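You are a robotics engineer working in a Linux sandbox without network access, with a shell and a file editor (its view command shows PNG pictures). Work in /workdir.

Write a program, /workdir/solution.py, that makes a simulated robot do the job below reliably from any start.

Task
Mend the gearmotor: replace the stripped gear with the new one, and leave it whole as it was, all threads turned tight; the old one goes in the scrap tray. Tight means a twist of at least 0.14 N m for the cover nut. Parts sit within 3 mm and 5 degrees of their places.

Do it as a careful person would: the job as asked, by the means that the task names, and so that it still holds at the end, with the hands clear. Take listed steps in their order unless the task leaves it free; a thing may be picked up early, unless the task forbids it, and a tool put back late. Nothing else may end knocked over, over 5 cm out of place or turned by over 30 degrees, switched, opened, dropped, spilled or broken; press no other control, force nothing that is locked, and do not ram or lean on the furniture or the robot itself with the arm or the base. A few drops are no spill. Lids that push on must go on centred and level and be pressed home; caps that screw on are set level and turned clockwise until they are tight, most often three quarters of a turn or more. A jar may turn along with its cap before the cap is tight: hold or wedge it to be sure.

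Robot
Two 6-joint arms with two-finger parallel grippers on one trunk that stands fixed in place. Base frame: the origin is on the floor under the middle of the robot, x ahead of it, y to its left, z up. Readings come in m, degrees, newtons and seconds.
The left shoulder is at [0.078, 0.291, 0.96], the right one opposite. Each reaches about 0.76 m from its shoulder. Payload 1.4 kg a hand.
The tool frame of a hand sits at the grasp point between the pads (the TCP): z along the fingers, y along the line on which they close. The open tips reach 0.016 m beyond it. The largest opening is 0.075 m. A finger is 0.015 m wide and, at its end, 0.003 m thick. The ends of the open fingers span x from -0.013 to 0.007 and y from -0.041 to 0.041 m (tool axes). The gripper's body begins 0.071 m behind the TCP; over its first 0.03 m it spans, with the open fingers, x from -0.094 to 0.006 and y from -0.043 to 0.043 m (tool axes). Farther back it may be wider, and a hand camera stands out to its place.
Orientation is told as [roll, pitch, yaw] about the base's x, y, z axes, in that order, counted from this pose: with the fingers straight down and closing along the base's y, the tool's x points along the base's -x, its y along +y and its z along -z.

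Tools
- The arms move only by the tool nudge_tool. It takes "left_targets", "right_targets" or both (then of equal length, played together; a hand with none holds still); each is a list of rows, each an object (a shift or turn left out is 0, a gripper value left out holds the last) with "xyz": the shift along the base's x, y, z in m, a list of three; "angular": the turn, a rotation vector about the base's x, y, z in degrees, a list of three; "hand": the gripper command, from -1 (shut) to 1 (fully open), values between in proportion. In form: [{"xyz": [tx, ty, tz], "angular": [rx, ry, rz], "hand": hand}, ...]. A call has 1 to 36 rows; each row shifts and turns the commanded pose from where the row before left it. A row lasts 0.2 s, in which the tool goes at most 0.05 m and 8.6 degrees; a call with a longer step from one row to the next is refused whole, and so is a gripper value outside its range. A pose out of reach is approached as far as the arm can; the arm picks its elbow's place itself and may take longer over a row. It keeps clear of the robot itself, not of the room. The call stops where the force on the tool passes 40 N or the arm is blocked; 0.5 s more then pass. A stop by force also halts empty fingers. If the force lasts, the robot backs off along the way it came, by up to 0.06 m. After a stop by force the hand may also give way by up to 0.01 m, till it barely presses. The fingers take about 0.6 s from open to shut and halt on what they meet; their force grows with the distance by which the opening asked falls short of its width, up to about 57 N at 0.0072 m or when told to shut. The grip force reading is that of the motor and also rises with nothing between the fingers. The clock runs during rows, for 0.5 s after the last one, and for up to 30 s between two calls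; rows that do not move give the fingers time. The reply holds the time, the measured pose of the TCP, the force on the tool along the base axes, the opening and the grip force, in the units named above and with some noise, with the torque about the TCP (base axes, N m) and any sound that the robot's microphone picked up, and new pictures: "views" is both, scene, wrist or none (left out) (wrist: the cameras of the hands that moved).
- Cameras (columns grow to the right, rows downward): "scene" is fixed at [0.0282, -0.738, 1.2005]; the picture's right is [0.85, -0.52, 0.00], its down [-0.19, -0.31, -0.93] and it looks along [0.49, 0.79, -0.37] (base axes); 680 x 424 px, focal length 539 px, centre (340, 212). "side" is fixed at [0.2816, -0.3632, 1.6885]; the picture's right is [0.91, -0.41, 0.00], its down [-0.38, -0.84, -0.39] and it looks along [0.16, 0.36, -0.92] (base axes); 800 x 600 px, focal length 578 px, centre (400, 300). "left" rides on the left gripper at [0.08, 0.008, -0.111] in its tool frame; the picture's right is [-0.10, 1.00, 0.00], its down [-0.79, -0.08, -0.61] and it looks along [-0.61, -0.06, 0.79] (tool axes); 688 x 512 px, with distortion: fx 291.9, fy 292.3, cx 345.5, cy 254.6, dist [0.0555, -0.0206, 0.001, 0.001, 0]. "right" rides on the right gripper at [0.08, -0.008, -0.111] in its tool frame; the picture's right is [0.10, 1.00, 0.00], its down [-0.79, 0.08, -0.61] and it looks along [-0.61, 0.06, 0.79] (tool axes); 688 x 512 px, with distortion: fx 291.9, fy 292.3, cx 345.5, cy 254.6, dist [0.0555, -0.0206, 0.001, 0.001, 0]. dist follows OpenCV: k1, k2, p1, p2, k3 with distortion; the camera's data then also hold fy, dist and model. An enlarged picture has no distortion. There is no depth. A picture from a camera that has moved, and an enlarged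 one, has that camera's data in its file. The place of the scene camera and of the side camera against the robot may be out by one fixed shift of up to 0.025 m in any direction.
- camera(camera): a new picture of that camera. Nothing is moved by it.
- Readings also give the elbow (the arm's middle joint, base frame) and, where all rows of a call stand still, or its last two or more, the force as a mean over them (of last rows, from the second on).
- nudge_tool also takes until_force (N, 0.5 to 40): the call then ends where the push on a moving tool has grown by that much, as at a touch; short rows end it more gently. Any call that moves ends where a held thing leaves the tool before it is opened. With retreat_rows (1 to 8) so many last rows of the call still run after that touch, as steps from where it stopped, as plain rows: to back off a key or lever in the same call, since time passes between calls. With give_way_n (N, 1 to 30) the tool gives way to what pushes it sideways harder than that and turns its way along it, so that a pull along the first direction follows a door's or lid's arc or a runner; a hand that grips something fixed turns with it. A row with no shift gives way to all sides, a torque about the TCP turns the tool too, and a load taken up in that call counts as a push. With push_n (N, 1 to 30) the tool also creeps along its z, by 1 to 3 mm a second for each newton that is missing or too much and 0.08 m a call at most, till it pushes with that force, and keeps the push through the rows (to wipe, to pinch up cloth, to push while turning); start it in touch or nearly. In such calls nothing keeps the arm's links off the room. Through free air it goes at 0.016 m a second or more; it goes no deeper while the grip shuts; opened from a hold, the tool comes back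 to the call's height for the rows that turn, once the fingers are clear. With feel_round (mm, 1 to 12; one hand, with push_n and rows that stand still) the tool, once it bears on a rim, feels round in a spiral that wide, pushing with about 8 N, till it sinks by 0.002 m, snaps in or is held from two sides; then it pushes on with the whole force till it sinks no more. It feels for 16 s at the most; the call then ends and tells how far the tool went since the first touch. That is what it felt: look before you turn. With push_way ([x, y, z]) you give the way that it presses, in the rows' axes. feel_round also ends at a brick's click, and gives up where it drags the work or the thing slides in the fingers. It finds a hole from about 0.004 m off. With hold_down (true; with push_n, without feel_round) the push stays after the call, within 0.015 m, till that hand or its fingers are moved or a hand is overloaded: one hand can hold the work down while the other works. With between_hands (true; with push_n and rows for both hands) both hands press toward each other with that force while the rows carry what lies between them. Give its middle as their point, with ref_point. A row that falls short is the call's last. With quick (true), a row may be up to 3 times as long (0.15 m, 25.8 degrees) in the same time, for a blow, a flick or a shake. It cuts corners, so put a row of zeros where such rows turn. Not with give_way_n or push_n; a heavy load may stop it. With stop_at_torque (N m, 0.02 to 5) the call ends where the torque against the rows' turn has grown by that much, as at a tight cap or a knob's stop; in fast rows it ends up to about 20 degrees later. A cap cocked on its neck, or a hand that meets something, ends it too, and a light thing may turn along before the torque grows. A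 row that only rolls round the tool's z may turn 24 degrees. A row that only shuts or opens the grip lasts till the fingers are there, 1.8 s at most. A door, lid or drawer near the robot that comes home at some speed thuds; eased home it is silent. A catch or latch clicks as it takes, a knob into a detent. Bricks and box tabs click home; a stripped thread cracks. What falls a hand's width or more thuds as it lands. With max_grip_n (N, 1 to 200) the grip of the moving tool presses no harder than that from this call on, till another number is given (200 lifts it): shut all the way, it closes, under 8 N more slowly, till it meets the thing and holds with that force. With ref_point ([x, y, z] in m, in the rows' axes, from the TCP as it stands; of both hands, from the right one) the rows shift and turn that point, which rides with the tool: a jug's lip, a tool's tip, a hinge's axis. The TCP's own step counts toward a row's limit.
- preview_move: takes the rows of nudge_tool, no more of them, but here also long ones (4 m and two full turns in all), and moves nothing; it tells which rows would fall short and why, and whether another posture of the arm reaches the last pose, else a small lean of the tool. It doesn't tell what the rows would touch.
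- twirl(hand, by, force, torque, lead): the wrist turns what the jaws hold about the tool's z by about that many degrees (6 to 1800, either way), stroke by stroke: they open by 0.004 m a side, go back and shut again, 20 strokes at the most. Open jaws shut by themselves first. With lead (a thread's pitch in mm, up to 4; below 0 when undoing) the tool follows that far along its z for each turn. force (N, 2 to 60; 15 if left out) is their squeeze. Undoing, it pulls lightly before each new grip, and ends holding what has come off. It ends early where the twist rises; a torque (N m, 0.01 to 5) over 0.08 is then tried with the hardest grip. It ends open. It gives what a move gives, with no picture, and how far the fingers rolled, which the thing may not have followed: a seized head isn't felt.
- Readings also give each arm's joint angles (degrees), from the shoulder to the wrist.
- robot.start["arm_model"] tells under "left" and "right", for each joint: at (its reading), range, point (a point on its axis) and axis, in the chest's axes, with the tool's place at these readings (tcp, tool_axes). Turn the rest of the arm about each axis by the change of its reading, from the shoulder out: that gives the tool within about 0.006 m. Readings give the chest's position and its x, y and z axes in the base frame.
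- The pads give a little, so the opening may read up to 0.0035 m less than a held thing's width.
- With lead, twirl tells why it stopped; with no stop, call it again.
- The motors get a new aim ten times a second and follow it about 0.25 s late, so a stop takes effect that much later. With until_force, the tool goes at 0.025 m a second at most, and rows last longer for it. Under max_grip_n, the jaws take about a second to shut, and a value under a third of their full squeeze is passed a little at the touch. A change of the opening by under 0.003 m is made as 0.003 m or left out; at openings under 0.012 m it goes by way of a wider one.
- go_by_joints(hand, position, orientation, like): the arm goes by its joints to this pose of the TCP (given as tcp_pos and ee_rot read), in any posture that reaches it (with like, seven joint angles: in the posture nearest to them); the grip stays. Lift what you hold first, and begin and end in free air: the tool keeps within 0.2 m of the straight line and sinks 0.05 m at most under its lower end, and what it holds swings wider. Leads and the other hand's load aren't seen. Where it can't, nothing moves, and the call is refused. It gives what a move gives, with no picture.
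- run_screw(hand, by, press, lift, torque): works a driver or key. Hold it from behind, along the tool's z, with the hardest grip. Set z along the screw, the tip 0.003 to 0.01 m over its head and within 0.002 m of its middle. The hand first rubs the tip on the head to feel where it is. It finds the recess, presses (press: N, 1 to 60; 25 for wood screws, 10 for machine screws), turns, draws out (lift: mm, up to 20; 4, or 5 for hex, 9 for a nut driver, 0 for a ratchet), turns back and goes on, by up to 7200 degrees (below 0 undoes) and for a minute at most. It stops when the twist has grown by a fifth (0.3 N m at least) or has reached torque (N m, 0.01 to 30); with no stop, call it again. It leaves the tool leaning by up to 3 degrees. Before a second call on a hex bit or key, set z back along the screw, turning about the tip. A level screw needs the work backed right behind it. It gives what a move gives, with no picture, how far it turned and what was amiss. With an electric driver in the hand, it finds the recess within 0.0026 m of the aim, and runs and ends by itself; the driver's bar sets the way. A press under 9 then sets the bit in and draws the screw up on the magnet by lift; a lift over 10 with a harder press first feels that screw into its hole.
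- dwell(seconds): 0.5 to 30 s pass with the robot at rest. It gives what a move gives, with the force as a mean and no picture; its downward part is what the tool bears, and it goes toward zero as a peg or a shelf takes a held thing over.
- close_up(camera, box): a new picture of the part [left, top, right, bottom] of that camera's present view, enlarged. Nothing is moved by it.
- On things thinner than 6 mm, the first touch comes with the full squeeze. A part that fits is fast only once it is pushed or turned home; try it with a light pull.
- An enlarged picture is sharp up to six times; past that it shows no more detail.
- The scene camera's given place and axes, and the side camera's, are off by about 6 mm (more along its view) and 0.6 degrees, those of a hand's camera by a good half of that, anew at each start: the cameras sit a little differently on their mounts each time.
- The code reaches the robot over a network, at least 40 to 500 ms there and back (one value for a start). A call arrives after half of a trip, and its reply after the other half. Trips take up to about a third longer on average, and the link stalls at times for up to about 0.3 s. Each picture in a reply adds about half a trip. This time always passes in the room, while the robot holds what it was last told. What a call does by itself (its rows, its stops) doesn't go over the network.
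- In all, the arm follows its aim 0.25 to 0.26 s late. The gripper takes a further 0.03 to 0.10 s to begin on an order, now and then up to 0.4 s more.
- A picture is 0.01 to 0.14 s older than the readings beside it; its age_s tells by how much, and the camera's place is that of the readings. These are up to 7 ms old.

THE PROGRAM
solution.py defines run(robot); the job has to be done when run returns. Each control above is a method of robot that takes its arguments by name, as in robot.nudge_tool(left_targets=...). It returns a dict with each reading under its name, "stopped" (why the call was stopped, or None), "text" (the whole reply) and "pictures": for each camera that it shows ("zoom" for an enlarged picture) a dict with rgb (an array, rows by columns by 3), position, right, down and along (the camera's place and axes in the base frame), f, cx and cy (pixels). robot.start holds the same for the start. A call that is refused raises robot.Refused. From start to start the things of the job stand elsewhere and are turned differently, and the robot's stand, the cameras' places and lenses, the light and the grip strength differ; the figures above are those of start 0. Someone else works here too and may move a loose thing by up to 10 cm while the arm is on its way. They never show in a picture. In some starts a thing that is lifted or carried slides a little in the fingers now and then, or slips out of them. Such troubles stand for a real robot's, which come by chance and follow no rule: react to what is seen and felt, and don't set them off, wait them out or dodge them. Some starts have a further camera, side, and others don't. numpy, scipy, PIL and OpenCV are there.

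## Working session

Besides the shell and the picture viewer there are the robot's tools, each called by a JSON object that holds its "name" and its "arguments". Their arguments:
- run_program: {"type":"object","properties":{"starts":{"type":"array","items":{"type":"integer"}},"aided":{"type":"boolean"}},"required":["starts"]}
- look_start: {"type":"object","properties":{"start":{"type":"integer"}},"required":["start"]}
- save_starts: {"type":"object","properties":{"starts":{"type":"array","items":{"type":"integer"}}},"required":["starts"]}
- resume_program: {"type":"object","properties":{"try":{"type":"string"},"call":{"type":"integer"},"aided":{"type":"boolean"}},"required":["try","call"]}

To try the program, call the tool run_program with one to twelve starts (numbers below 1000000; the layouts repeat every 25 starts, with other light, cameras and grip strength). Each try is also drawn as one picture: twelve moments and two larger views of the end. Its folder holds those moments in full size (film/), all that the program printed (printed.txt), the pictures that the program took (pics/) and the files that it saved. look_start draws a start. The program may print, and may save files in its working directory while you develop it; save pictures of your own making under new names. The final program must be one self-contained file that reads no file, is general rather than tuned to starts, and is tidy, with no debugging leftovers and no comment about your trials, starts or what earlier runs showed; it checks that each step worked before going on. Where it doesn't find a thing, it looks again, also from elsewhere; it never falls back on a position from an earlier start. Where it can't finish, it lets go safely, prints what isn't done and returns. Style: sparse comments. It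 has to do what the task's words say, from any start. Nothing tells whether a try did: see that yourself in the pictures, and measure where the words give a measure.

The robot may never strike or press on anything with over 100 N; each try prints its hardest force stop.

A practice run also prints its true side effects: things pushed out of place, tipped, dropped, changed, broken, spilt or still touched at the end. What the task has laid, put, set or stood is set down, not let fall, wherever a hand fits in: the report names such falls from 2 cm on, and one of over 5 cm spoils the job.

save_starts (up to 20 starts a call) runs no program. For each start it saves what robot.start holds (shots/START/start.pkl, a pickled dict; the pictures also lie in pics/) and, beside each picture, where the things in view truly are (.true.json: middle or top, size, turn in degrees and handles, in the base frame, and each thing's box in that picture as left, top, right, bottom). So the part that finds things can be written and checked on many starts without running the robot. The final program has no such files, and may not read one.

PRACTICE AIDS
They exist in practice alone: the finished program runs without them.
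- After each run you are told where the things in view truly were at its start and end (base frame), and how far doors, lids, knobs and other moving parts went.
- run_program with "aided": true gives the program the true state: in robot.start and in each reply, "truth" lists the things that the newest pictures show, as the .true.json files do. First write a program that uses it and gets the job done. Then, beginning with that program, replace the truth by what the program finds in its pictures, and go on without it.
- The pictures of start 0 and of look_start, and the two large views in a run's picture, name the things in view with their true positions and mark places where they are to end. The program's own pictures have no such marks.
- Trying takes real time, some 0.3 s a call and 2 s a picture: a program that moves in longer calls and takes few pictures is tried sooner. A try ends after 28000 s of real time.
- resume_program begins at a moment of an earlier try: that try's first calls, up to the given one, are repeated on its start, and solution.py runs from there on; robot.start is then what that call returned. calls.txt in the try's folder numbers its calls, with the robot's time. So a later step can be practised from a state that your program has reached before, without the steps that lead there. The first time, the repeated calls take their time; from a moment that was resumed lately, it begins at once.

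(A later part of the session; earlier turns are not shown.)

```bash
cd /workdir; sed -n 1530,1824p solution.py
```

```text
        arm.go(shifted(arm.tool, 22 * Z))
        self.check_seat(arm, part)

    # Nuts

    def at_nut(self, nut, hold, heading, rise):
        return shifted(turned(self.scene.motor @ nut.home, heading), Z * rise) @ inv(hold)

    def arc(self, arm, nut, hold, end, rise, lead=0.0, step=18.0):
        """Steps round a stud, from the hand's present heading to another one. They ease in and out."""
        out = yaw_of(arm.tips - arm.chain.base)
        by = end - out - wrap(yaw_of((arm.tool @ hold)[:3, 0]) - out)

        def at(share):
            return self.at_nut(nut, hold, end - (1 - share) * by, rise + lead * share * by / 360)

        shares = np.linspace(0, 1, 25)
        travel = np.abs(np.diff([arm.joints_for(at(share)) for share in shares], axis=0))
        rows = np.cumsum([0, *(travel / [6, 4, 7, 9, 12, step]).max(1) + 1e-6])
        time = np.linspace(0, 1, int(rows[-1]) + 2)[1:]
        eased = 0.3 * time + 0.35 * (1 - np.cos(np.pi * time))
        return [at(share) for share in np.interp(eased, rows / rows[-1], shares)]

    def circle(self, arm, nut, hold, rise, ends):
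        """Come over a stud and look at the motor from the middle and both ends of the stroke."""
        self.use(arm)
        self.travel(arm, self.at_nut(nut, hold, np.mean(self.stroke(arm, nut, hold)), rise), exact=False,
                    opening=NUT_OPENING if arm.held is None else None)
        self.scene.fix(arm, [arm.look()])
        for end in ends:
            arm.follow(self.arc(arm, nut, hold, self.stroke(arm, nut, hold)[end], rise), quick=True)
            self.scene.fix(arm, [arm.look()])
        low, high = self.stroke(arm, nut, hold)
        if high - low < 40:
            raise Trouble(f'the {nut.name} is out of reach')
        return low, high

    def regrip(self, arm, nut, hold, heading):
        steps = self.arc(arm, nut, hold, heading, nut.rise)
        arm.follow([NUT_OPENING] + steps + [shifted(steps[-1], 0.2 * Z), 0.0], quick=True, rest=0)
        self.confirm(arm, nut)
        arm.command[2, 3] -= 0.5 * arm.miss(steps[-1])[2]  # keeps the fingers from creeping up or down the nut

    def comes_off(self, arm, nut, hold, heading):
        """Pull lightly on the gripped nut."""
        down, before = self.at_nut(nut, hold, heading, nut.rise), arm.tips[2]
        arm.go(shifted(down, Z * (15 - arm.miss(down)[2])), 45)
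        self.confirm(arm, nut)
        if arm.tips[2] > before + 4.5:
            return True
        arm.go(down, 75, rest=0)
        return False

    def unscrew(self, arm, nut, hold):
        low, high = self.circle(arm, nut, hold, 25, (1, 0))
        arm.place(self.at_nut(nut, hold, low, nut.rise))
        for _ in range(int(3600 / (high - low))):
            self.regrip(arm, nut, hold, low)
            arm.follow(self.arc(arm, nut, hold, high, nut.rise, THREAD), quick=True, rest=0)
            nut.rise = min(nut.rise + THREAD * (high - low) / 360, THREAD_START)
            if nut.rise > THREAD_START - THREAD and self.comes_off(arm, nut, hold, high):
                nut.seated = False
                return self.lift(arm, nut, arm.tool @ hold)
        raise Trouble(f'the {nut.name} would not come off')

    def start_nut(self, arm):
        """Set the held nut on its stud and turn it till the thread holds it."""
        nut = arm.held
        low, high = self.circle(arm, nut, arm.hold, nut.entry + 13, (1, 0))
        begin = min(high, (low + high) / 2 + 20)
        end = max(low, begin - 90)
        for attempt, radius in enumerate((0, 0, 2.5, 3)):
            steps = self.arc(arm, nut, arm.hold, begin, nut.entry + 10)
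            arm.follow(steps + arm.glide(steps[-1])[1:], quick=True, rest=0)
            self.check_hold(arm, attempt > 0)
            arm.place(self.at_nut(nut, arm.hold, begin, nut.entry + 3), 1.0, tries=2)
            steps = arm.glide(self.at_nut(nut, arm.hold, begin, nut.entry - 0.5), 4.5)
            steps += [shifted(steps[-1], -depth * Z) for depth in (2.5, 4.5, 6)]
            steps += [shifted(steps[-1], aside) for aside in spiral(radius)] + steps[-1:]
            arm.follow(arm.line(arm.tool, steps[0], 50) + steps[1:])
            arm.follow(self.arc(arm, nut, arm.hold, end, nut.entry - 6.5, step=15), quick=True)
            nut.rise = THREAD_START - THREAD * (begin - end) / 360
            if not self.comes_off(arm, nut, arm.hold, end):
                nut.seated, arm.held = True, None
                return low, high
        raise Trouble(f'the {nut.name} would not take its thread')

    def run_down(self, arm, nut, hold, low, high):
        """Turn a started nut down, stroke by stroke, till it is tight."""
        resists = nut.rise <= 0
        for _ in range(int(4000 / (high - low))):
            twist = self.nip(arm, nut, hold, low, high) if resists or nut.rise <= -0.5 else 0.0
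            if twist > TIGHT:
                arm.open(NUT_OPENING)
                arm.go(shifted(arm.tool, 25 * Z))
                return self.check_seat(arm, nut)
            if twist < SNUG:
                self.regrip(arm, nut, hold, high)
                steps = self.arc(arm, nut, hold, low, nut.rise - 0.5, THREAD, 18 if nut.rise > 1.5 else 12)
                try:
                    arm.follow(steps, quick=True, rest=0, stop_at_torque=SNUG)
                    nut.rise, resists = max(nut.rise - THREAD * (high - low) / 360, -0.5), arm.torque[2] > 0.15
                except Trouble:
                    resists = True
        raise Trouble(f'the {nut.name} would not come tight')

    def nip(self, arm, nut, hold, low, high):
        """Turn the nut on in small steps, till it is firm, the fingers slip on it, or it proves loose.
        Returns the highest twist that it took."""
        def creep(heading):
            arm.follow([self.at_nut(nut, hold, heading + left, nut.rise) for left in (2.5, 0)], rest=2)
            return arm.torque[2]

        hold = hold @ pose(-4 * hold[2, 0] * X)  # leaning fingers have to reach well past the stud, or they work off
        begin = min(high, (low + high) / 2 + 45)
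        arm.open(NUT_OPENING)
        arm.follow(self.arc(arm, nut, hold, begin, nut.rise), quick=True, rest=0)
        idle = np.mean([creep(begin - step) for step in (5, 10, 15)])
        arm.follow([0.0], rest=0)
        self.confirm(arm, nut)
        width, twists, peaks = arm.width, [0.0], [0.0]
        for heading in np.arange(begin - 20, low - 1, -5):
            try:
                twists.append(creep(heading) - idle)
            except Trouble:
                break
            peaks.append(max(peaks[-1], np.mean(twists[-2:])))
            slipped = sum(peak > SNUG for peak in peaks) > 8 or arm.width < width - 0.9
            if peaks[-1] > FIRM or slipped or len(peaks) > 4 and peaks[-1] < SNUG / 2:
                break
        return peaks[-1]

    # The steps. Each can be begun again from wherever its part has got to.

    def best(self, part, T):
        mark, arm, hold = self.choose(part, [T])
        if mark <= 0:
            raise Trouble(f'the {part.name} can\'t be reached')
        return arm, hold

    def stage(self, part, goal):
        """Set a part on a free place from which it can be taken to a goal."""
        def merit(pair):
            (mark, arm, _), (next_mark, next_arm, _) = pair
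            return mark + next_mark + 0.6 * (arm is next_arm) + 0.2 * (arm is self.busy)

        T = self.scene.where(part)
        cants = (0,) if part.seated or self.choose(part, [T])[0] > 0.5 else CANTS
        here = [self.choose(part, [T], [arm], cants) for arm in self.ready]
        there = [self.choose(part, [goal], [arm]) for arm in self.ready]
        for first, second in sorted(itertools.product(here, there), key=merit, reverse=True):
            holds = [first[1:], second[1:]]
            berth = self.spot(part, holds, goal[:3, 3]) if min(first[0], second[0]) > 0 else None
            if berth is not None:
                part.berth = berth
                if part.seated and part in self.scene.nuts:
                    self.unscrew(first[1], part, first[2])
                else:
                    self.take(first[1], part, first[2], cants)
                return self.put_aside(first[1], holds, goal[:3, 3])
        if not part.seated:
            part.lose(T)
        raise Trouble(f'the {part.name} can\'t be brought within reach')

    def fetch(self, part, goal):
        """Take a part in a hold that also serves at the goal."""
        mark, arm, hold = self.choose(part, [self.scene.where(part), goal])
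        if not part.square or mark < max(0.01, self.choose(part, [goal])[0] / 2):
            self.stage(part, goal)
            _, arm, hold = self.choose(part, [part.T, goal])
        self.take(arm, part, hold)
        return arm, hold

    def remove(self, part):
        if part.seated or not part.square:
            self.stage(part, self.scene.motor @ part.home)

    def scrapped(self, part):
        tray, T = self.scene.tray.T, self.scene.where(part)
        return part is self.scene.old and tray is not None and (np.abs((inv(tray) @ T)[:3, 3]) < [55, 40, 30]).all()

    def in_tray(self, mark):
        """A place on the tray's floor: its middle, unless another one gets a better mark."""
        places = [self.scene.tray.T @ pose([u, v, 4]) for u in (0, -25, 25) for v in (0, -12, 12)]
        return max(places, key=lambda T: min(mark(T), 0.8))

    def scrap(self, part):
        scene, tray = self.scene, self.scene.tray
        if tray.T is None:
            self.find(tray)
        if self.scrapped(part) and (part.fallen or self.choose(part, [part.T])[0] <= 0):
            return
        place = self.in_tray(lambda T: self.choose(part, [T])[0])
        arm, _ = self.fetch(part, place)
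        for _ in range(2):
            mark, T = self.spy(arm, self.hover(arm, place), tray)
            if mark < 0.42:
                tray.lose(tray.T)
                raise Trouble('the scrap tray is not where it was')
            moved = norm((T - tray.T)[:3, 3])
            self.locate(tray, T)
            place = self.in_tray(lambda T: self.way(arm, part, T, arm.hold)[0])
            if self.way(arm, part, place, arm.hold)[0] <= 0:
                raise Trouble('the scrap tray is out of reach')
            if moved < 20:
                break
        self.set_down(arm, place)
        mark, part.T = scene.sight(arm, self.look(arm, part, place), part, part.T, (3, 3, 2, 1, 1, 1))
        if mark < 0.35:
            part.lose(place, True)
            self.find(part)
        if not self.scrapped(part):
            raise Trouble(f'the {part.name} is not in the tray')

    def refit(self, part):
        if not part.at_home:
            self.mount(self.fetch(part, self.scene.motor @ part.home)[0])

    def fasten(self, nut):
        home = self.scene.motor @ nut.home
        if nut.seated:
            arm, hold = self.best(nut, home)
            low, high = self.circle(arm, nut, hold, 25, (0, 1))
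            arm.place(self.at_nut(nut, hold, high, nut.rise))
        else:
            arm, hold = self.fetch(nut, home)
            low, high = self.start_nut(arm)
        self.run_down(arm, nut, hold, low, high)

    def recover(self, part):
        """Get the hand clear after a mishap, and the part into a known place."""
        arm = self.busy
        if arm.held is not None and not arm.grips(part):
            part.lose(arm.load, True)
            arm.held = None
        if arm.held is None:
            arm.open(max(arm.width, part.width + 11))
        arm.go(self.aloft(arm, shifted(arm.tool, 20 * Z)), 40)
        if arm.held is not None:
            self.put_aside(arm, [(arm, arm.hold)], arm.load[:3, 3])
        if self.scene.where(part) is None:
            self.find(part)

    def insist(self, step, part):
        for attempt in range(12):
            try:
                if attempt:
                    self.recover(part)
                if not part.fallen or self.scrapped(part):
                    return step(part)
                self.turn_over(part)
            except Trouble as trouble:
                print(f'Trouble: {trouble}.')
        raise Lost(f'the {part.name} could not be dealt with')

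    def plan(self):
        """The nuts are tightened in turns, as each can slacken the other."""
        scene = self.scene
        return ([(self.remove, part) for part in (*scene.nuts, scene.cover, *scene.gears[::-1])]
                + [(self.scrap, scene.old)]
                + [(self.refit, part) for part in (scene.new, *scene.gears, scene.cover)]
                + [(self.fasten, nut) for nut in 3 * scene.nuts])

    def prepare(self):
        self.survey()
        motor, lid, old = self.scene.motor, self.scene.cover, self.scene.old
        # Keep room for the long cover, and a place where the hands can pass a gear to each other.
        lid.berth = self.spot(lid, [self.best(lid, motor @ lid.home)], motor[:3, 3])
        old.berth = self.spot(old, [(arm, self.holds(old)[2]) for arm in self.ready], motor[:3, 3])

    def withdraw(self):
        """Set down whatever is held, and take the hand away."""
        arm = self.busy
        if arm is not None:
            if arm.held is not None and arm.grips(arm.held):
                self.put_aside(arm, [(arm, arm.hold)], arm.load[:3, 3])
            arm.open(max(arm.width, NUT_OPENING))
            self.use(None)


def run(robot):
    job = Job(robot)
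    todo = job.plan()
    try:
        job.prepare()
        while todo:
            job.insist(*todo[0])
            todo.pop(0)
    except (Lost, Trouble, robot.Refused) as trouble:
        undone = dict.fromkeys(f'{step.__name__} the {part.name}' for step, part in todo)
        print(f'Stopped: {trouble}. Not done:', ', '.join(undone))
    try:
        job.withdraw()
    except (Trouble, robot.Refused) as trouble:
        print(f'The hand is not clear: {trouble}.')
```

```bash
cd /workdir; cat dev/use.sh; cat dev/nips.py; cat dev/lg.sh; ls runs | tail -8
```

```text
#!/bin/bash
d=/workdir/dev/snap/$(date +%d%H%M%S); mkdir -p $d; cd /workdir/dev
cp geo.py kin.py parts.py arm.py scene.py hands.py job.py full.py keep.py exp31.py $1.py $d/ 2>/dev/null
cat > /workdir/solution.py <<EOF
import sys
sys.path.insert(0,'$d')
from $1 import run
EOF
import sys,re,glob
for d in sys.argv[1:]:
    print(d); line=''; last=None
    for l in open(d+'/printed.txt'):
        if l.startswith('== fasten'): line+='\n  '+l.split()[2][0]+':'; last=None
        if not line: continue
        m=re.search(r'stroke (\w)\w+ (\d+)',l)
        if m: line+=f' {m[1]}{m[2]}'
        m=re.search(r'nip (\S+) idle (\S+) twist (\S+).* w (\S+)',l)
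        if m:
            if last is not None and float(m[1])>=last: line+=' |'
            last=float(m[1]); line+=' '+m[3].replace('0.','.')+('w' if float(m[4])<18.1 else '')
        if 'nip ended' in l: line+=' STOP'
        if l.startswith('Trouble'): line+=' TROUBLE'
        m=re.search(r'RES (met|left) .* at (\S+)',l)
        if m: line+=f' <{m[2][:-2]}>'
        if l.startswith('RES done'): break
        m=re.search(r' rise (\S+) (True|False)',l)
        if m and (m[2]=='True'): line+=f' [{m[1]}{m[2][0]}]'
    print(line[1:])
    for l in open(d+'/printed.txt'):
        if ' undo ' in l or l.startswith(('Trouble','Traceback')): print('     ',l.strip()[:170])
#!/bin/bash
# usage: lg.sh run from to [all]
f=/workdir/runs/$1/printed.txt
sed -n "/^STEP $2 /,/^STEP $3 /p" $f | grep -v 'sight .* met 0\.[0-3]' | { if [ "$4" = all ]; then cat; else grep -v '^   \(fix\|shot\|choose\|bare\)'; fi; } | grep -v ' rise [0-9.]* \(False \)\?\[' | sed 's/ T \[\([^]]*\)\]/ T[\1]/; s/  */ /g; s/"[a-z]* joints allow[^"]*", //' | cut -c1-${W:-200} | grep -v '^\.\.\.'
050_start345
050_start346
050_start347
050_start348
051_start340
052_start340
053_start344
054_start336
```

```bash
cd /workdir; ls -ld --time-style=full-iso runs/04[89]_* runs/05* | awk '{print $7,$9}' | cut -c1-8,19-; ls -t dev/*.py | head -8; echo; cat dev/exp35.py; echo ------; cat dev/exp34.py; echo -----; cat dev/exp31.py; echo ----; cat dev/keep.py; echo ---; cat dev/full.py; echo; cat dev/build.py
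```

```text
08:43:24 runs/048_start300
08:42:35 runs/048_start301
08:41:32 runs/048_start303
08:38:17 runs/048_start308
08:40:30 runs/048_start309
08:42:28 runs/048_start311
08:40:29 runs/048_start314
08:42:34 runs/048_start315
08:40:00 runs/048_start316
08:17:17 runs/048_start317
08:38:15 runs/048_start319
08:42:41 runs/048_start323
09:23:00 runs/049_start327
09:22:30 runs/049_start329
09:19:36 runs/049_start330
09:19:23 runs/049_start331
09:25:04 runs/049_start332
09:21:30 runs/049_start333
09:19:13 runs/049_start335
09:18:22 runs/049_start337
09:18:40 runs/049_start338
09:22:30 runs/049_start341
09:18:55 runs/049_start342
09:20:58 runs/049_start343
10:04:13 runs/050_start325
09:59:47 runs/050_start326
10:01:49 runs/050_start328
10:01:46 runs/050_start334
10:13:05 runs/050_start336
10:08:44 runs/050_start339
10:04:15 runs/050_start340
10:02:41 runs/050_start344
10:02:24 runs/050_start345
10:05:10 runs/050_start346
10:04:32 runs/050_start347
10:04:34 runs/050_start348
10:50:57 runs/051_start340
10:56:33 runs/052_start340
11:29:10 runs/053_start344
12:20:10 runs/054_start336
dev/exp31.py
dev/exp35.py
dev/hands.py
dev/scene.py
dev/parts.py
dev/arm.py
dev/nips.py
dev/exp33.py

from exp31 import *
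def run(robot):
    try:
        h=begin(robot)
        for nut in h.scene.nuts: turn(h,nut,1,45)
        print('DONE')
    except Exception: traceback.print_exc(file=__import__('sys').stdout)
    print('\n'*3+'.'*1200)
------
from exp31 import *
class Logged(Job):
    def shot(self,*a): pass
    def nip(self,arm,nut,hold,low,high):
        def creep(heading):
            arm.follow([self.at_nut(nut,hold,heading+left,nut.rise) for left in (2.5,0)],rest=2); return arm.torque[2]
        for k in range(2):
            arm.open(NUT_OPENING); arm.follow(self.arc(arm,nut,hold,high,nut.rise),quick=True,rest=0)
            idle=np.mean([creep(high-step) for step in (5,10,15)]); out=[f'start {true_nut(self,arm,nut)}']
            arm.follow([0.0],rest=0)
            for heading in np.arange(high-20,max(low,high-105)-1,-5):
                t=creep(heading)-idle; s=arm.reply.get('sound'); out.append(f'{t:.2f}@{true_nut(self,arm,nut):.0f}/{arm.width:.1f}'+(f'!{s}' if s else ''))
            print('RES',nut.name,'pitch',round(angle_between(hold[2,:3],-Z)),f'idle {idle:.2f} dz {-arm.miss(self.at_nut(nut,hold,heading,nut.rise))[2]:.1f} grip',arm.reply[arm.side+'_grasp_force'],*out,flush=True)
        return [1,1]
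    def best(self,part,T):
        mark,arm,hold=self.choose(part,[T])
        if self.steep and part is self.scene.nuts[0]:
            hold=[x for x in self.holds(part) if self.mark(arm,part,T,x,(0,))>0][self.steep]
        return arm,hold
def run(robot):
    s=int(re.search(r'start(\d+)',os.getcwd()).group(1))
    robot=Counted(robot); h=Logged(robot); h.steep=0
    try:
        h.survey(); sc=h.scene
        for b in sc.nuts:
            turn(h,b,1,45)
            arm,hold=h.best(b,sc.motor@b.home)
            low,high=h.circle(arm,b,hold,25,()); arm.place(h.at_nut(b,hold,low,0)); b.rise=0.1
            for _ in range(5):
                h.regrip(arm,b,hold,low); arm.follow(h.arc(arm,b,hold,high,b.rise,THREAD),quick=True,rest=0); b.rise+=THREAD*(high-low)/360
                h.st(arm,f'rise {b.rise:.2f}')
            arm.open(NUT_OPENING); arm.go(shifted(arm.tool,25*Z))
        h.steep=(0,-1,-2)[s%3]
        for b in sc.nuts: h.insist(h.fasten,b)
        h.steep=0
        for b in sc.nuts: turn(h,b,1,60)
        print('DONE')
    except Exception: traceback.print_exc(file=__import__('sys').stdout)
    print('\n'*3+'.'*1500)
-----
import full
from full import *
import re
class Check(Job):
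    def spy(self,*a,**k): return 0.0,None
    def find(self,part): pass
    def shot(self,*a): pass
def begin(robot):
    s=int(re.search(r'start(\d+)',os.getcwd()).group(1))
    start=dict(robot.start)
    if 'arm_model' not in start: start['arm_model']=pickle.load(open(f'/workdir/shots/{s%25}/start.pkl','rb'))['arm_model']
    start['pictures']={k:robot.camera(camera=k)['pictures'][k] for k in('left','right')}
    robot=Counted(robot); robot.start=start
    h=Check(robot); sc=h.scene; sc.old.seated=False; sc.new.seated=True
    h.survey(); return h
def true_nut(h,arm,nut):
    r=h.robot.camera(camera=arm.side); t=r.get('truth') or []
    t=t['things'] if isinstance(t,dict) else t
    at=(h.scene.motor@nut.home)[:2,3]/1000
    n=[x for x in t if x['name']=='cover nut' and norm(np.array(x['centre'][:2])-at)<0.07]
    return n[0]['yaw'] if n else None
def turn(h,nut,sign,total,limit=9):
    sc=h.scene
    arm,hold=h.best(nut,sc.motor@nut.home)
    low,high=h.circle(arm,nut,hold,25,(1,0))
    hold=hold@pose(-4*hold[2,0]*X)
    a=max(low,(low+high)/2-45) if sign>0 else min(high,(low+high)/2+45)
    arm.place(h.at_nut(nut,hold,a,0))
    def creep(heading):
        arm.follow([h.at_nut(nut,hold,heading-sign*left,0) for left in (2.5,0)],rest=2); return arm.torque[2]
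    idle=np.mean([creep(a+sign*k) for k in (5,10,15)])
    out=[f'start {true_nut(h,arm,nut)}']; arm.follow([0.0],rest=0); tw=[]
    for k in range(20,20+total,5):
        try: tw.append(creep(a+sign*k)-idle)
        except Trouble: out.append('slid off'); break
        out.append(f'{tw[-1]:.2f}@{true_nut(h,arm,nut)}')
        if len(tw)>1 and np.mean(tw[-2:])>limit: break
        if sign>0 and 'None' not in out[0]+out[-1] and abs(wrap(float(out[-1].split('@')[1])-float(out[0].split()[1])))>=12: break
    arm.open(NUT_OPENING); arm.go(shifted(arm.tool,25*Z))
    print('RES',nut.name,'undo' if sign>0 else 'tighten',f'idle {idle:.2f}',*out,'end',true_nut(h,arm,nut),flush=True)
def run(robot):
    try:
        h=begin(robot); a,b=h.scene.nuts
        turn(h,a,-1,70,0.22); turn(h,b,-1,70,0.22); turn(h,a,-1,70,0.22)
        turn(h,b,1,60); turn(h,a,1,60)
        print('DONE')
    except Exception: traceback.print_exc(file=__import__('sys').stdout)
    print('\n'*3+'.'*1500)
----
import os,pickle,copy,cv2
N=[0]
def keep_shot(h,arm,tag,views):
    os.makedirs('shots',exist_ok=True); print('   shot',N[0],tag); small={}
    for v in views:
        if id(v) not in small:
            w=small[id(v)]=copy.copy(v); w.image=None; w.rgb=cv2.imencode('.png',v.rgb,[cv2.IMWRITE_PNG_COMPRESSION,1])[1]
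    pickle.dump(dict(tag=tag,views=[small[id(v)] for v in views],eye=arm.eye(),camera=arm.camera,motor=h.scene.motor,held=arm.held and arm.held.name,hold=arm.hold,tool=arm.tool,side=arm.side,
        parts={p.name:(p.seated,h.scene.where(p)) for p in h.scene.parts}),open(f'shots/{N[0]}.pkl','wb')); N[0]+=1
---
"""Runs the job with logs, and saves the state after each step so that a try can be resumed."""
import job
from job import *
import pickle,traceback,time,os,json
np.set_printoptions(suppress=True,linewidth=220,precision=2,legacy='1.25')
class Counted:
    def __init__(s,robot,n=0): s.robot,s.n,s.start,s.Refused=robot,n,robot.start,robot.Refused
    def __getattr__(s,k):
        f=getattr(s.robot,k)
        def g(**a): s.n+=1; return f(**a)
        return g
def dump(h,name):
    keep=[(a.robot,a.reply) for a in h.arms]; r=h.robot; h.robot=None; w=[a.whole.image for a in h.arms]; cells=h.scene.cells; h.scene.cells=None
    for a in h.arms: a.robot=a.reply=a.whole.image=None
    pickle.dump(h,open(name,'wb'))
    for a,(x,y),im in zip(h.arms,keep,w): a.robot,a.reply,a.whole.image=x,y,im
    h.robot=r; h.scene.cells=cells
def restore(robot,path):
    o=pickle.load(open('/workdir/runs/'+path,'rb')); h=Job.__new__(Job); h.robot=robot; sc=h.scene=Scene(); h.arms=[]; h.busy=None
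    for k in('motor','mat','low','terrain'): setattr(sc,k,getattr(o.scene,k))
    P={p.name:p for p in sc.parts}
    for p in o.scene.parts:
        for k in('seated','T','last','berth','rise','square','decoys','dropped','fallen'): setattr(P[p.name],k,getattr(p,k,False))
    for b in o.arms:
        a=Arm.__new__(Arm); a.__dict__.update(b.__dict__); a.robot=robot; a.note(robot.start); a.held=b.held and P[b.held.name]; h.arms.append(a)
        if b is o.busy: h.busy=a
    return h
def dump_shots():
    pickle.dump(dict(log=LOG),open('log.pkl','wb'))
def run(robot,state=None,first=0,last=99):
    robot=Counted(robot); t0=time.time()
    h=Job(robot) if state is None else restore(robot,state); todo=h.plan()
    try:
        if state is None: h.prepare()
        for k in range(first,min(last+1,len(todo))):
            dump(h,f'state{k}.pkl'); print(f'STEP {k} call {robot.n} real {time.time()-t0:.0f}',flush=True)
            h.insist(*todo[k])
        print('DONE')
    except Exception: traceback.print_exc(file=__import__('sys').stdout)
    try: h.withdraw()
    except Exception: traceback.print_exc(file=__import__('sys').stdout)
    dump_shots()
    print('\n'*3+'.'*1500)

"""Joins the dev modules into one file."""
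import re,sys
out=[]
for name in 'geo kin parts arm scene hands job'.split():
    lines=open(f'/workdir/dev/{name}.py').read().split('\n')
    lines=[l for l in lines if not re.match(r'from (geo|kin|parts|arm|scene|hands) import \*',l) and not l.rstrip().endswith('# dev')]
    out.append('\n'.join(lines).strip('\n'))
s='\n\n\n'.join(out)+'\n'
s=re.sub(r'\n{4,}','\n\n\n',s)
s=re.sub(r'\n{3,}(?=    )','\n\n',s)
open(sys.argv[1] if len(sys.argv)>1 else '/workdir/solution.py','w').write(s)
print(s.count('\n'),'lines')
```

```bash
cd /workdir; python dev/nips.py runs/048_* | cut -c1-330; ls runs/050_start348 runs/054_start336; cat runs/054_start336/printed.txt | tail -60 | cut -c1-200
```

```text
runs/048_start300
  f: l20 [0.30T] .07 .11 .13 .27 .32 .36 <2>
  s: r30 [0.09T] .23 .13 .17 .19 .15 .12 .25 .22 .28 <-22>
  f: l10 <2> .24 .27 .33 .36 <-15>
  s: r30 <-22> .11 .10 .25 .29 .31 .34 .25 .17 .14 .15 <-31>
  f: l10 <-15> .20 .18 .23 .37 .42 <-20>
  s: r30 <-31> .08 .10 .15 .19 .14 .18 .20 .22 .18 .21 .15 <-71>
      Trouble: stopped in row 8 (left hand): the held thing left the tool; the commanded pose is now the measured one.
      RES first nut undo idle -0.01 start -20.0 -0.17@-19.0 -0.12@-19.0 -0.17@-18.0 -0.30@-16.0 -0.24@-11.0 -0.25@-6.0 end -6.0
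      RES second nut undo idle 0.00 start -70.0 -0.25@-70.0 -0.32@-69.0 -0.54@-67.0 -0.26@-66.0 -0.20@-65.0 -0.15@-65.0 -0.10@-64.0 -0.23@-64.0 -0.30@-63.0 end -62.0
runs/048_start301
  f: l0 [0.51T] .13 .17 .13 .25 .33 .34 .37 <-75>
  s: l10 [0.10T] .12 .14 .15 .20 .22 .26 .29 .34 .40 <-174>
  f: l0 <-75> .20 .33 .33 .36 <-90>
  s: l10 <-174> .16 .15 .24 .40 .45 <-179>
  f: l0 <-90> .18 .15 .21 .44 .44 <-94>
  s: l10 <-179> .30 .22 .18 .25 .43 .44 <178>
      Trouble: stopped in row 9 (left hand): the held thing left the tool; the commanded pose is now the measured one.
      Trouble: stopped in row 6 (left hand): the held thing left the tool; the commanded pose is now the measured one.
      Trouble: stopped in row 9 (left hand): the held thing left the tool; the commanded pose is now the measured one.
      Trouble: stopped in row 7 (left hand): the held thing left the tool; the commanded pose is now the measured one.
      RES first nut undo idle -0.03 start -94.0 -0.12@-93.0 -0.10@-93.0 -0.16@-93.0 -0.24@-92.0 -0.28@-87.0 -0.24@-82.0 end -82.0
      RES second nut undo idle 0.00 start 178.0 -0.16@178.0 -0.13@179.0 -0.27@179.0 -0.34@-179.0 -0.35@-174.0 -0.31@-169.0 end -168.0
runs/048_start303
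  f: l10 [0.20T] .10 .09 .19 .13 .17 .27 .29 .28 .34 .40 <176>
  s: l30 [0.11T] .08 .13 .24 .19 .24 .30 .27 .13 .03 .07 <-34>
  f: l10 <176> .15 .10 .29 .38 .38 <174>
  s: l30 <-34> .05 .09 .12 .13 .14 .20 .24 .13 .08 .22 .36 <-61>
  f: l10 <174> .18 .14 .22 .36 .41 <172>
  s: l30 <-61> .32 .14 .11 .17 .27 .31 .25 .21 .16 <-65>
      RES first nut undo idle -0.01 start 172.0 -0.15@173.0 -0.18@173.0 -0.11@173.0 -0.25@174.0 -0.35@176.0 -0.27@-180.0 -0.24@-175.0 end -175.0
      RES second nut undo idle -0.03 start -65.0 0.04@-65.0 -0.13@-65.0 -0.24@-64.0 -0.31@-63.0 -0.29@-62.0 -0.18@-61.0 -0.02@-61.0 -0.11@-61.0 -0.16@-60.0 end -60.0
runs/048_start308
  f: l0 [0.42T] .02 .01 .08 .13 .18 .22 .22 .29 .31 .30 .20 .11 <-3>
  s: l10 [0.20T] .23 .28 .30 .40 <-121>
  f: l0 <-3> .08 .16 .27 .29 .41 <-14>
  s: l10 <-121> .11 .03 .20 .28 .31 .21 .16 .07 .14 .24 .33 <-125>
  f: l0 <-14> .20 .19 .05 .14 .30 .39 <-18>
  s: l10 <-125> .21 .09 .09 .27 .33 .32 .20 .16 .07 <-128>
      RES first nut undo idle 0.00 start -18.0 -0.11@-18.0 -0.20@-17.0 -0.27@-16.0 -0.24@-11.0 -0.18@-5.0 end -5.0
      RES second nut undo idle 0.01 start -128.0 -0.07@-128.0 -0.12@-128.0 -0.24@-127.0 -0.31@-126.0 -0.27@-121.0 -0.27@-116.0 end -116.0
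runs/048_start309
  f: l0 [0.00T] .13 .18 .20 .18 .11 .15 .25 .30 .34 .37 <-95>
  s: l10 [0.27T] .12 .17 .13 .18 .24 .28 .29 .36 .34 <-128>
  f: l0 <-95> .18 .09 .20 .30 .32 .25 .18 .10 .12 .23 <-99>
  s: l10 <-128> .09 .12 .32 .35 .29 .21 .16 .14 .20 .35 <-132>
  f: l0 <-99> .19 .12 .15 .27 .41 .30 <-101>
  s: l10 <-132> .19 .10 .20 .34 .34 <-133>
      Trouble: stopped in row 8 (left hand): the held thing left the tool; the commanded pose is now the measured one.
      Trouble: the fingers missed the new gear.
      RES first nut undo idle -0.02 start -101.0 -0.15@-101.0 -0.08@-101.0 -0.09@-100.0 -0.30@-99.0 -0.30@-95.0 -0.32@-90.0 -0.22@-85.0 end -84.0
      RES second nut undo idle -0.01 start -133.0 -0.18@-133.0 -0.09@-133.0 -0.13@-132.0 -0.25@-132.0 -0.35@-129.0 -0.28@-124.0 -0.22@-119.0 end -118.0
runs/048_start311
  f: l10 [0.20T] .09 .17 .19 .25 .31 .33 .28 .20 .14 .10 <-70>
  s: l20 [-0.02T] .01 .06 .17 .18 .21 .24 .22 .30 .31 .26 .19 <-104>
  f: l10 <-70> .23 .29 .26 .19 .11 .04 .10 .30 .33 <-85>
  s: l20 <-104> .10 .26 .25 .27 .20 .17 .13 .10 .23 .32 <-114>
  f: l10 <-85> .10 .17 .35 .37 <-86>
  s: l20 <-114> .08 .03 .16 .25 .29 .24 .20 .12 .06 .21 .38 .31 <-117>
      Trouble: the new gear is not where it was.
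      Trouble: the new gear has shifted in the fingers.
      RES first nut undo idle 0.01 start -86.0 -0.35@-84.0 -0.28@-79.0 -0.21@-74.0 end -74.0
      RES second nut undo idle -0.02 start -117.0 -0.04@-117.0 -0.06@-116.0 -0.20@-116.0 -0.29@-115.0 -0.26@-114.0 -0.20@-113.0 -0.14@-113.0 -0.08@-113.0 -0.07@-112.0 end -112.
runs/048_start314
  f: l10 [0.30T] .20 .19 .19 .15 .19 .24 .30 .35 .33 .35 <-173>
  s: l30 [0.09T] .14 .18 .20 .12 .03 .17 .21 .32 .30 .33 <-137>
  f: l10 <-172> .15 .22 .33 .35 .29 .13 .10 .15 .28 .35 <-176>
  s: l30 <-137> .02 .11 .29 .33 .24 .17 .07 .09 .27 .32 .31 <-141>
  f: l10 <-176> .10 .12 .29 .35 .35 <-178>
  s: l30 <-141> .04 .10 .17 .29 .29 .25 .14 .04 .13 .28 .31 <-144>
      RES first nut undo idle 0.00 start -178.0 -0.25@-177.0 -0.12@-177.0 -0.08@-177.0 -0.13@-176.0 -0.29@-176.0 -0.32@-172.0 -0.27@-167.0 -0.28@-162.0 end -162.0
      RES second nut undo idle -0.01 start -144.0 -0.12@-144.0 -0.04@-144.0 -0.11@-144.0 -0.22@-143.0 -0.30@-141.0 -0.26@-136.0 -0.22@-130.0 end -130.0
runs/048_start315
  f: l10 [0.10T] .10 .20 .21 .26 .30 .37 .39 <-179>
  s: l40 [-0.01T] .10 .11 .08 .07 .13 .18 .22 .25 .24 .28 <-123>
  f: l10 <-179> .22 .32 .31 .41 <166>
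  s: l40 <-123> .13 .03 .17 .32 .30 .24 .20 .09 .15 .26 .27 <-128>
  f: l10 <166> .14 .13 .24 .39 .40 <162>
  s: l40 <-128> .12 .19 .05 .08 .20 .29 .27 .19 .13 .06 <-134>
      Trouble: the gold gear would not go down.
      RES first nut undo idle -0.04 start 162.0 -0.09@163.0 -0.08@163.0 -0.21@164.0 -0.26@164.0 -0.27@168.0 -0.20@173.0 -0.17@178.0 end 178.0
      RES second nut undo idle -0.03 start -134.0 -0.10@-134.0 -0.18@-133.0 -0.26@-132.0 -0.21@-131.0 -0.23@-131.0 -0.12@-130.0 -0.06@-130.0 -0.08@-130.0 -0.17@-129.0 end -129.
runs/048_start316
  f: r20 [0.12T] .05 .11 .19 .28 .29 .29 .24 .18 .04 .12 .24 <-47>
  s: TROUBLE r0 [0.42T] .18 .26 .26 .15 .13 .11 .24 .31 .31 .28 <-80>
  f: r20 <-47> .22 .12 .14 .05 .10 .23 .25 .31 .24 <-61>
  s: r0 <-80> .10 .23 .31 .24 .17 .08 .11 .21 .39 .27 <-83>
  f: r20 <-61> .17 .27 .26 .21 .13 .05 .13 .26 .28 .27 <-64>
  s: r0 <-83> .06 .09 .22 .28 .20 .12 .00 .08 .18 .26 .23 <-86>
      Trouble: stopped in row 12 (right hand): the held thing left the tool; the commanded pose is now the measured one.
      Trouble: stopped in row 8 (right hand): the held thing left the tool; the commanded pose is now the measured one.
      Trouble: stopped in row 5 (right hand): the held thing left the tool; the commanded pose is now the measured one.
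      RES first nut undo idle 0.00 start -64.0 -0.25@-64.0 -0.22@-63.0 -0.16@-63.0 -0.06@-63.0 -0.11@-62.0 -0.25@-62.0 -0.26@-58.0 -0.20@-52.0 end -52.0
      RES second nut undo idle -0.02 start -86.0 -0.17@-86.0 -0.14@-85.0 -0.10@-85.0 -0.07@-85.0 -0.21@-84.0 -0.27@-82.0 -0.22@-76.0 -0.20@-71.0 end -71.0
runs/048_start317

      Trouble: the stripped gear can't be brought within reach.
      Trouble: the stripped gear can't be brought within reach.
      Trouble: the stripped gear can't be brought within reach.
      Trouble: the stripped gear can't be brought within reach.
      Trouble: the stripped gear can't be brought within reach.
      Trouble: the stripped gear can't be brought within reach.
      Trouble: the stripped gear can't be brought within reach.
      Trouble: the stripped gear can't be brought within reach.
      Trouble: the stripped gear can't be brought within reach.
      Trouble: the stripped gear can't be brought within reach.
      Trouble: the stripped gear can't be brought within reach.
      Trouble: the stripped gear can't be brought within reach.
      Traceback (most recent call last):
runs/048_start319
  f: l10 [0.10T] .10 .19 .20 .24 .28 .33 .40 <-113>
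  s: l30 [0.28T] .04 .17 .13 .20 .17 .18 .11 .15 .21 .28 <-121>
  f: l10 <-113> .20 .25 .36 .37 <-128>
  s: l30 <-121> .21 .16 .19 .22 .35 .41 <-128>
  f: l10 <-128> .16 .10 .21 .35 .44 <-133>
  s: l30 <-128> .26 .22 .16 .10 .21 .31 .29 .24 .17 <-131>
      RES first nut undo idle -0.02 start -133.0 -0.15@-133.0 -0.09@-132.0 -0.20@-130.0 -0.07@-125.0 -0.07@-120.0 end -120.0
      RES second nut undo idle -0.01 start -131.0 -0.08@-131.0 -0.22@-130.0 -0.31@-127.0 -0.28@-122.0 -0.19@-117.0 end -117.0
runs/048_start323
  f: l10 [0.27T] .14 .16 .18 .24 .27 .30 .34 .41 <-93>
  s: r30 [-0.07T] .10 .07 .10 .18 .16 .19 .29 .28 .27 .54 <-89>
  f: l10 <-93> .20 .27 .28 .26 .31 .35 .20 .16 .12 .21 <-111>
  s: r30 <-89> .12 .04 .19 .24 .30 .26 .18 .09 .10 .22 .30 <-93>
  f: l10 <-111> .26 .20 .16 .16 .33 .37 <-113>
  s: r30 <-93> .22 .08 .13 .25 .34 .28 .25 .16 .09 <-96>
      RES first nut undo idle -0.01 start -113.0 -0.08@-113.0 -0.13@-113.0 -0.30@-112.0 -0.29@-108.0 -0.26@-103.0 -0.22@-98.0 end -98.0
      RES second nut undo idle -0.04 start -96.0 -0.07@-96.0 -0.04@-96.0 -0.14@-95.0 -0.28@-93.0 -0.24@-89.0 -0.21@-84.0 end -84.0
runs/050_start348:
calls.txt
film
film.png
pics
printed.txt
solution.py

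runs/054_start336:
calls.txt
film
film.png
pics
printed.txt
solution.py
   anchor left True [  82.13    6.89 -110.17]
   anchor right True [  78.46   -2.21 -105.53]
   fix left True  0.86 maha 3.7 dtool [-0.26 -6.99  2.82] [-0.38 -0.28  0.01] [-38.  16.  80.  76.  90.  -1.]
   fix left True  0.89 maha 0.6 dtool [-0.35  1.03 -0.63] [ 0.19  0.15 -0.  ] [-15.  31.  66.  75.  90.   0.]
   fix left True  0.83 maha 3.2 dtool [-1.47  0.26 -0.78] [ 0.57  0.11 -0.01] [15. 14. 82. 75. 90. -0.]
   fix left True  0.66 maha 3.1 dtool [-2.15  1.11  0.02] [0.46 0.07 0.08] [50.  1. 98. 73. 90. -0.]
   fix left True  0.84 maha 1.6 dtool [-0.27  0.8   0.44] [ 0.23  0.04 -0.1 ] [ 25.  -4. 103.  73.  90.  -0.]
   fix right True  0.78 maha 1.2 dtool [0.9  4.5  0.04] [0.22 0.01 0.15] [38. 14. 84. 74. 90. -0.]
   fix right True  0.86 maha 0.2 dtool [ 0.03 -0.53  0.06] [-0.09 -0.02 -0.05] [15. 31. 66. 75. 90.  0.]
motor [499.96 185.77 740.  ] -88.47194271378963
   fix left True  0.81 maha 5.0 dtool [-0.97 -1.16  2.89] [-0.02 -0.56  0.01] [ -2.  50.  43.  60.  86. -72.]
   fix left True  0.83 maha 7.3 dtool [-0.67  0.94  1.29] [ 0.16 -0.58  0.12] [-22.  44.  56.  53.  88.  71.]
   choose first nut l0:1.90 l10:1.65 l20:1.40 l30:1.15 l40:0.90
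   fix left True  0.74 maha 7.5 dtool [ 0.28 -1.71 -0.2 ] [ 0.14  0.41 -0.02] [-2. 53. 49. 76. 87.  0.]
   fix left True  0.8 maha 8.0 dtool [-2.7  -0.83  2.27] [-0.15 -0.59 -0.05] [   3.   38.   77.   64.   89. -110.]
   fix left True  0.75 maha 4.5 dtool [-0.21  0.39  1.48] [-0.04 -0.52 -0.05] [ -6.  38.  76.  65.  86. 110.]
   stroke left 0 -117 113
RES first nut undo idle -0.00 start -97.0 -0.10@-97.0 -0.10@-97.0 -0.22@-96.0 -0.34@-95.0 -0.28@-90.0 -0.28@-85.0 end -85.0
   choose second nut l0:-0.20 l10:1.00 l20:1.00 l30:0.85 l40:0.70 r40:-0.10
   fix left True  0.84 maha 1.3 dtool [-0.62  0.89 -1.73] [0.14 0.24 0.18] [-25.  54.  47.  67.  87.  -2.]
   fix left True  0.84 maha 2.4 dtool [-1.01 -1.38  0.39] [-0.37  0.23 -0.25] [-24.  58.  39.  81.  99. -84.]
   fix left True  0.84 maha 4.9 dtool [0.3  2.28 0.51] [ 0.42 -0.14  0.28] [-25.  58.  39.  80.  76.  79.]
   stroke left 10 -106 59
RES second nut undo idle -0.02 start -92.0 -0.02@-92.0 -0.11@-91.0 -0.17@-88.0 -0.17@-83.0 -0.18@-80.0 end -80.0
DONE



........................................................................................................................................................................................................
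```

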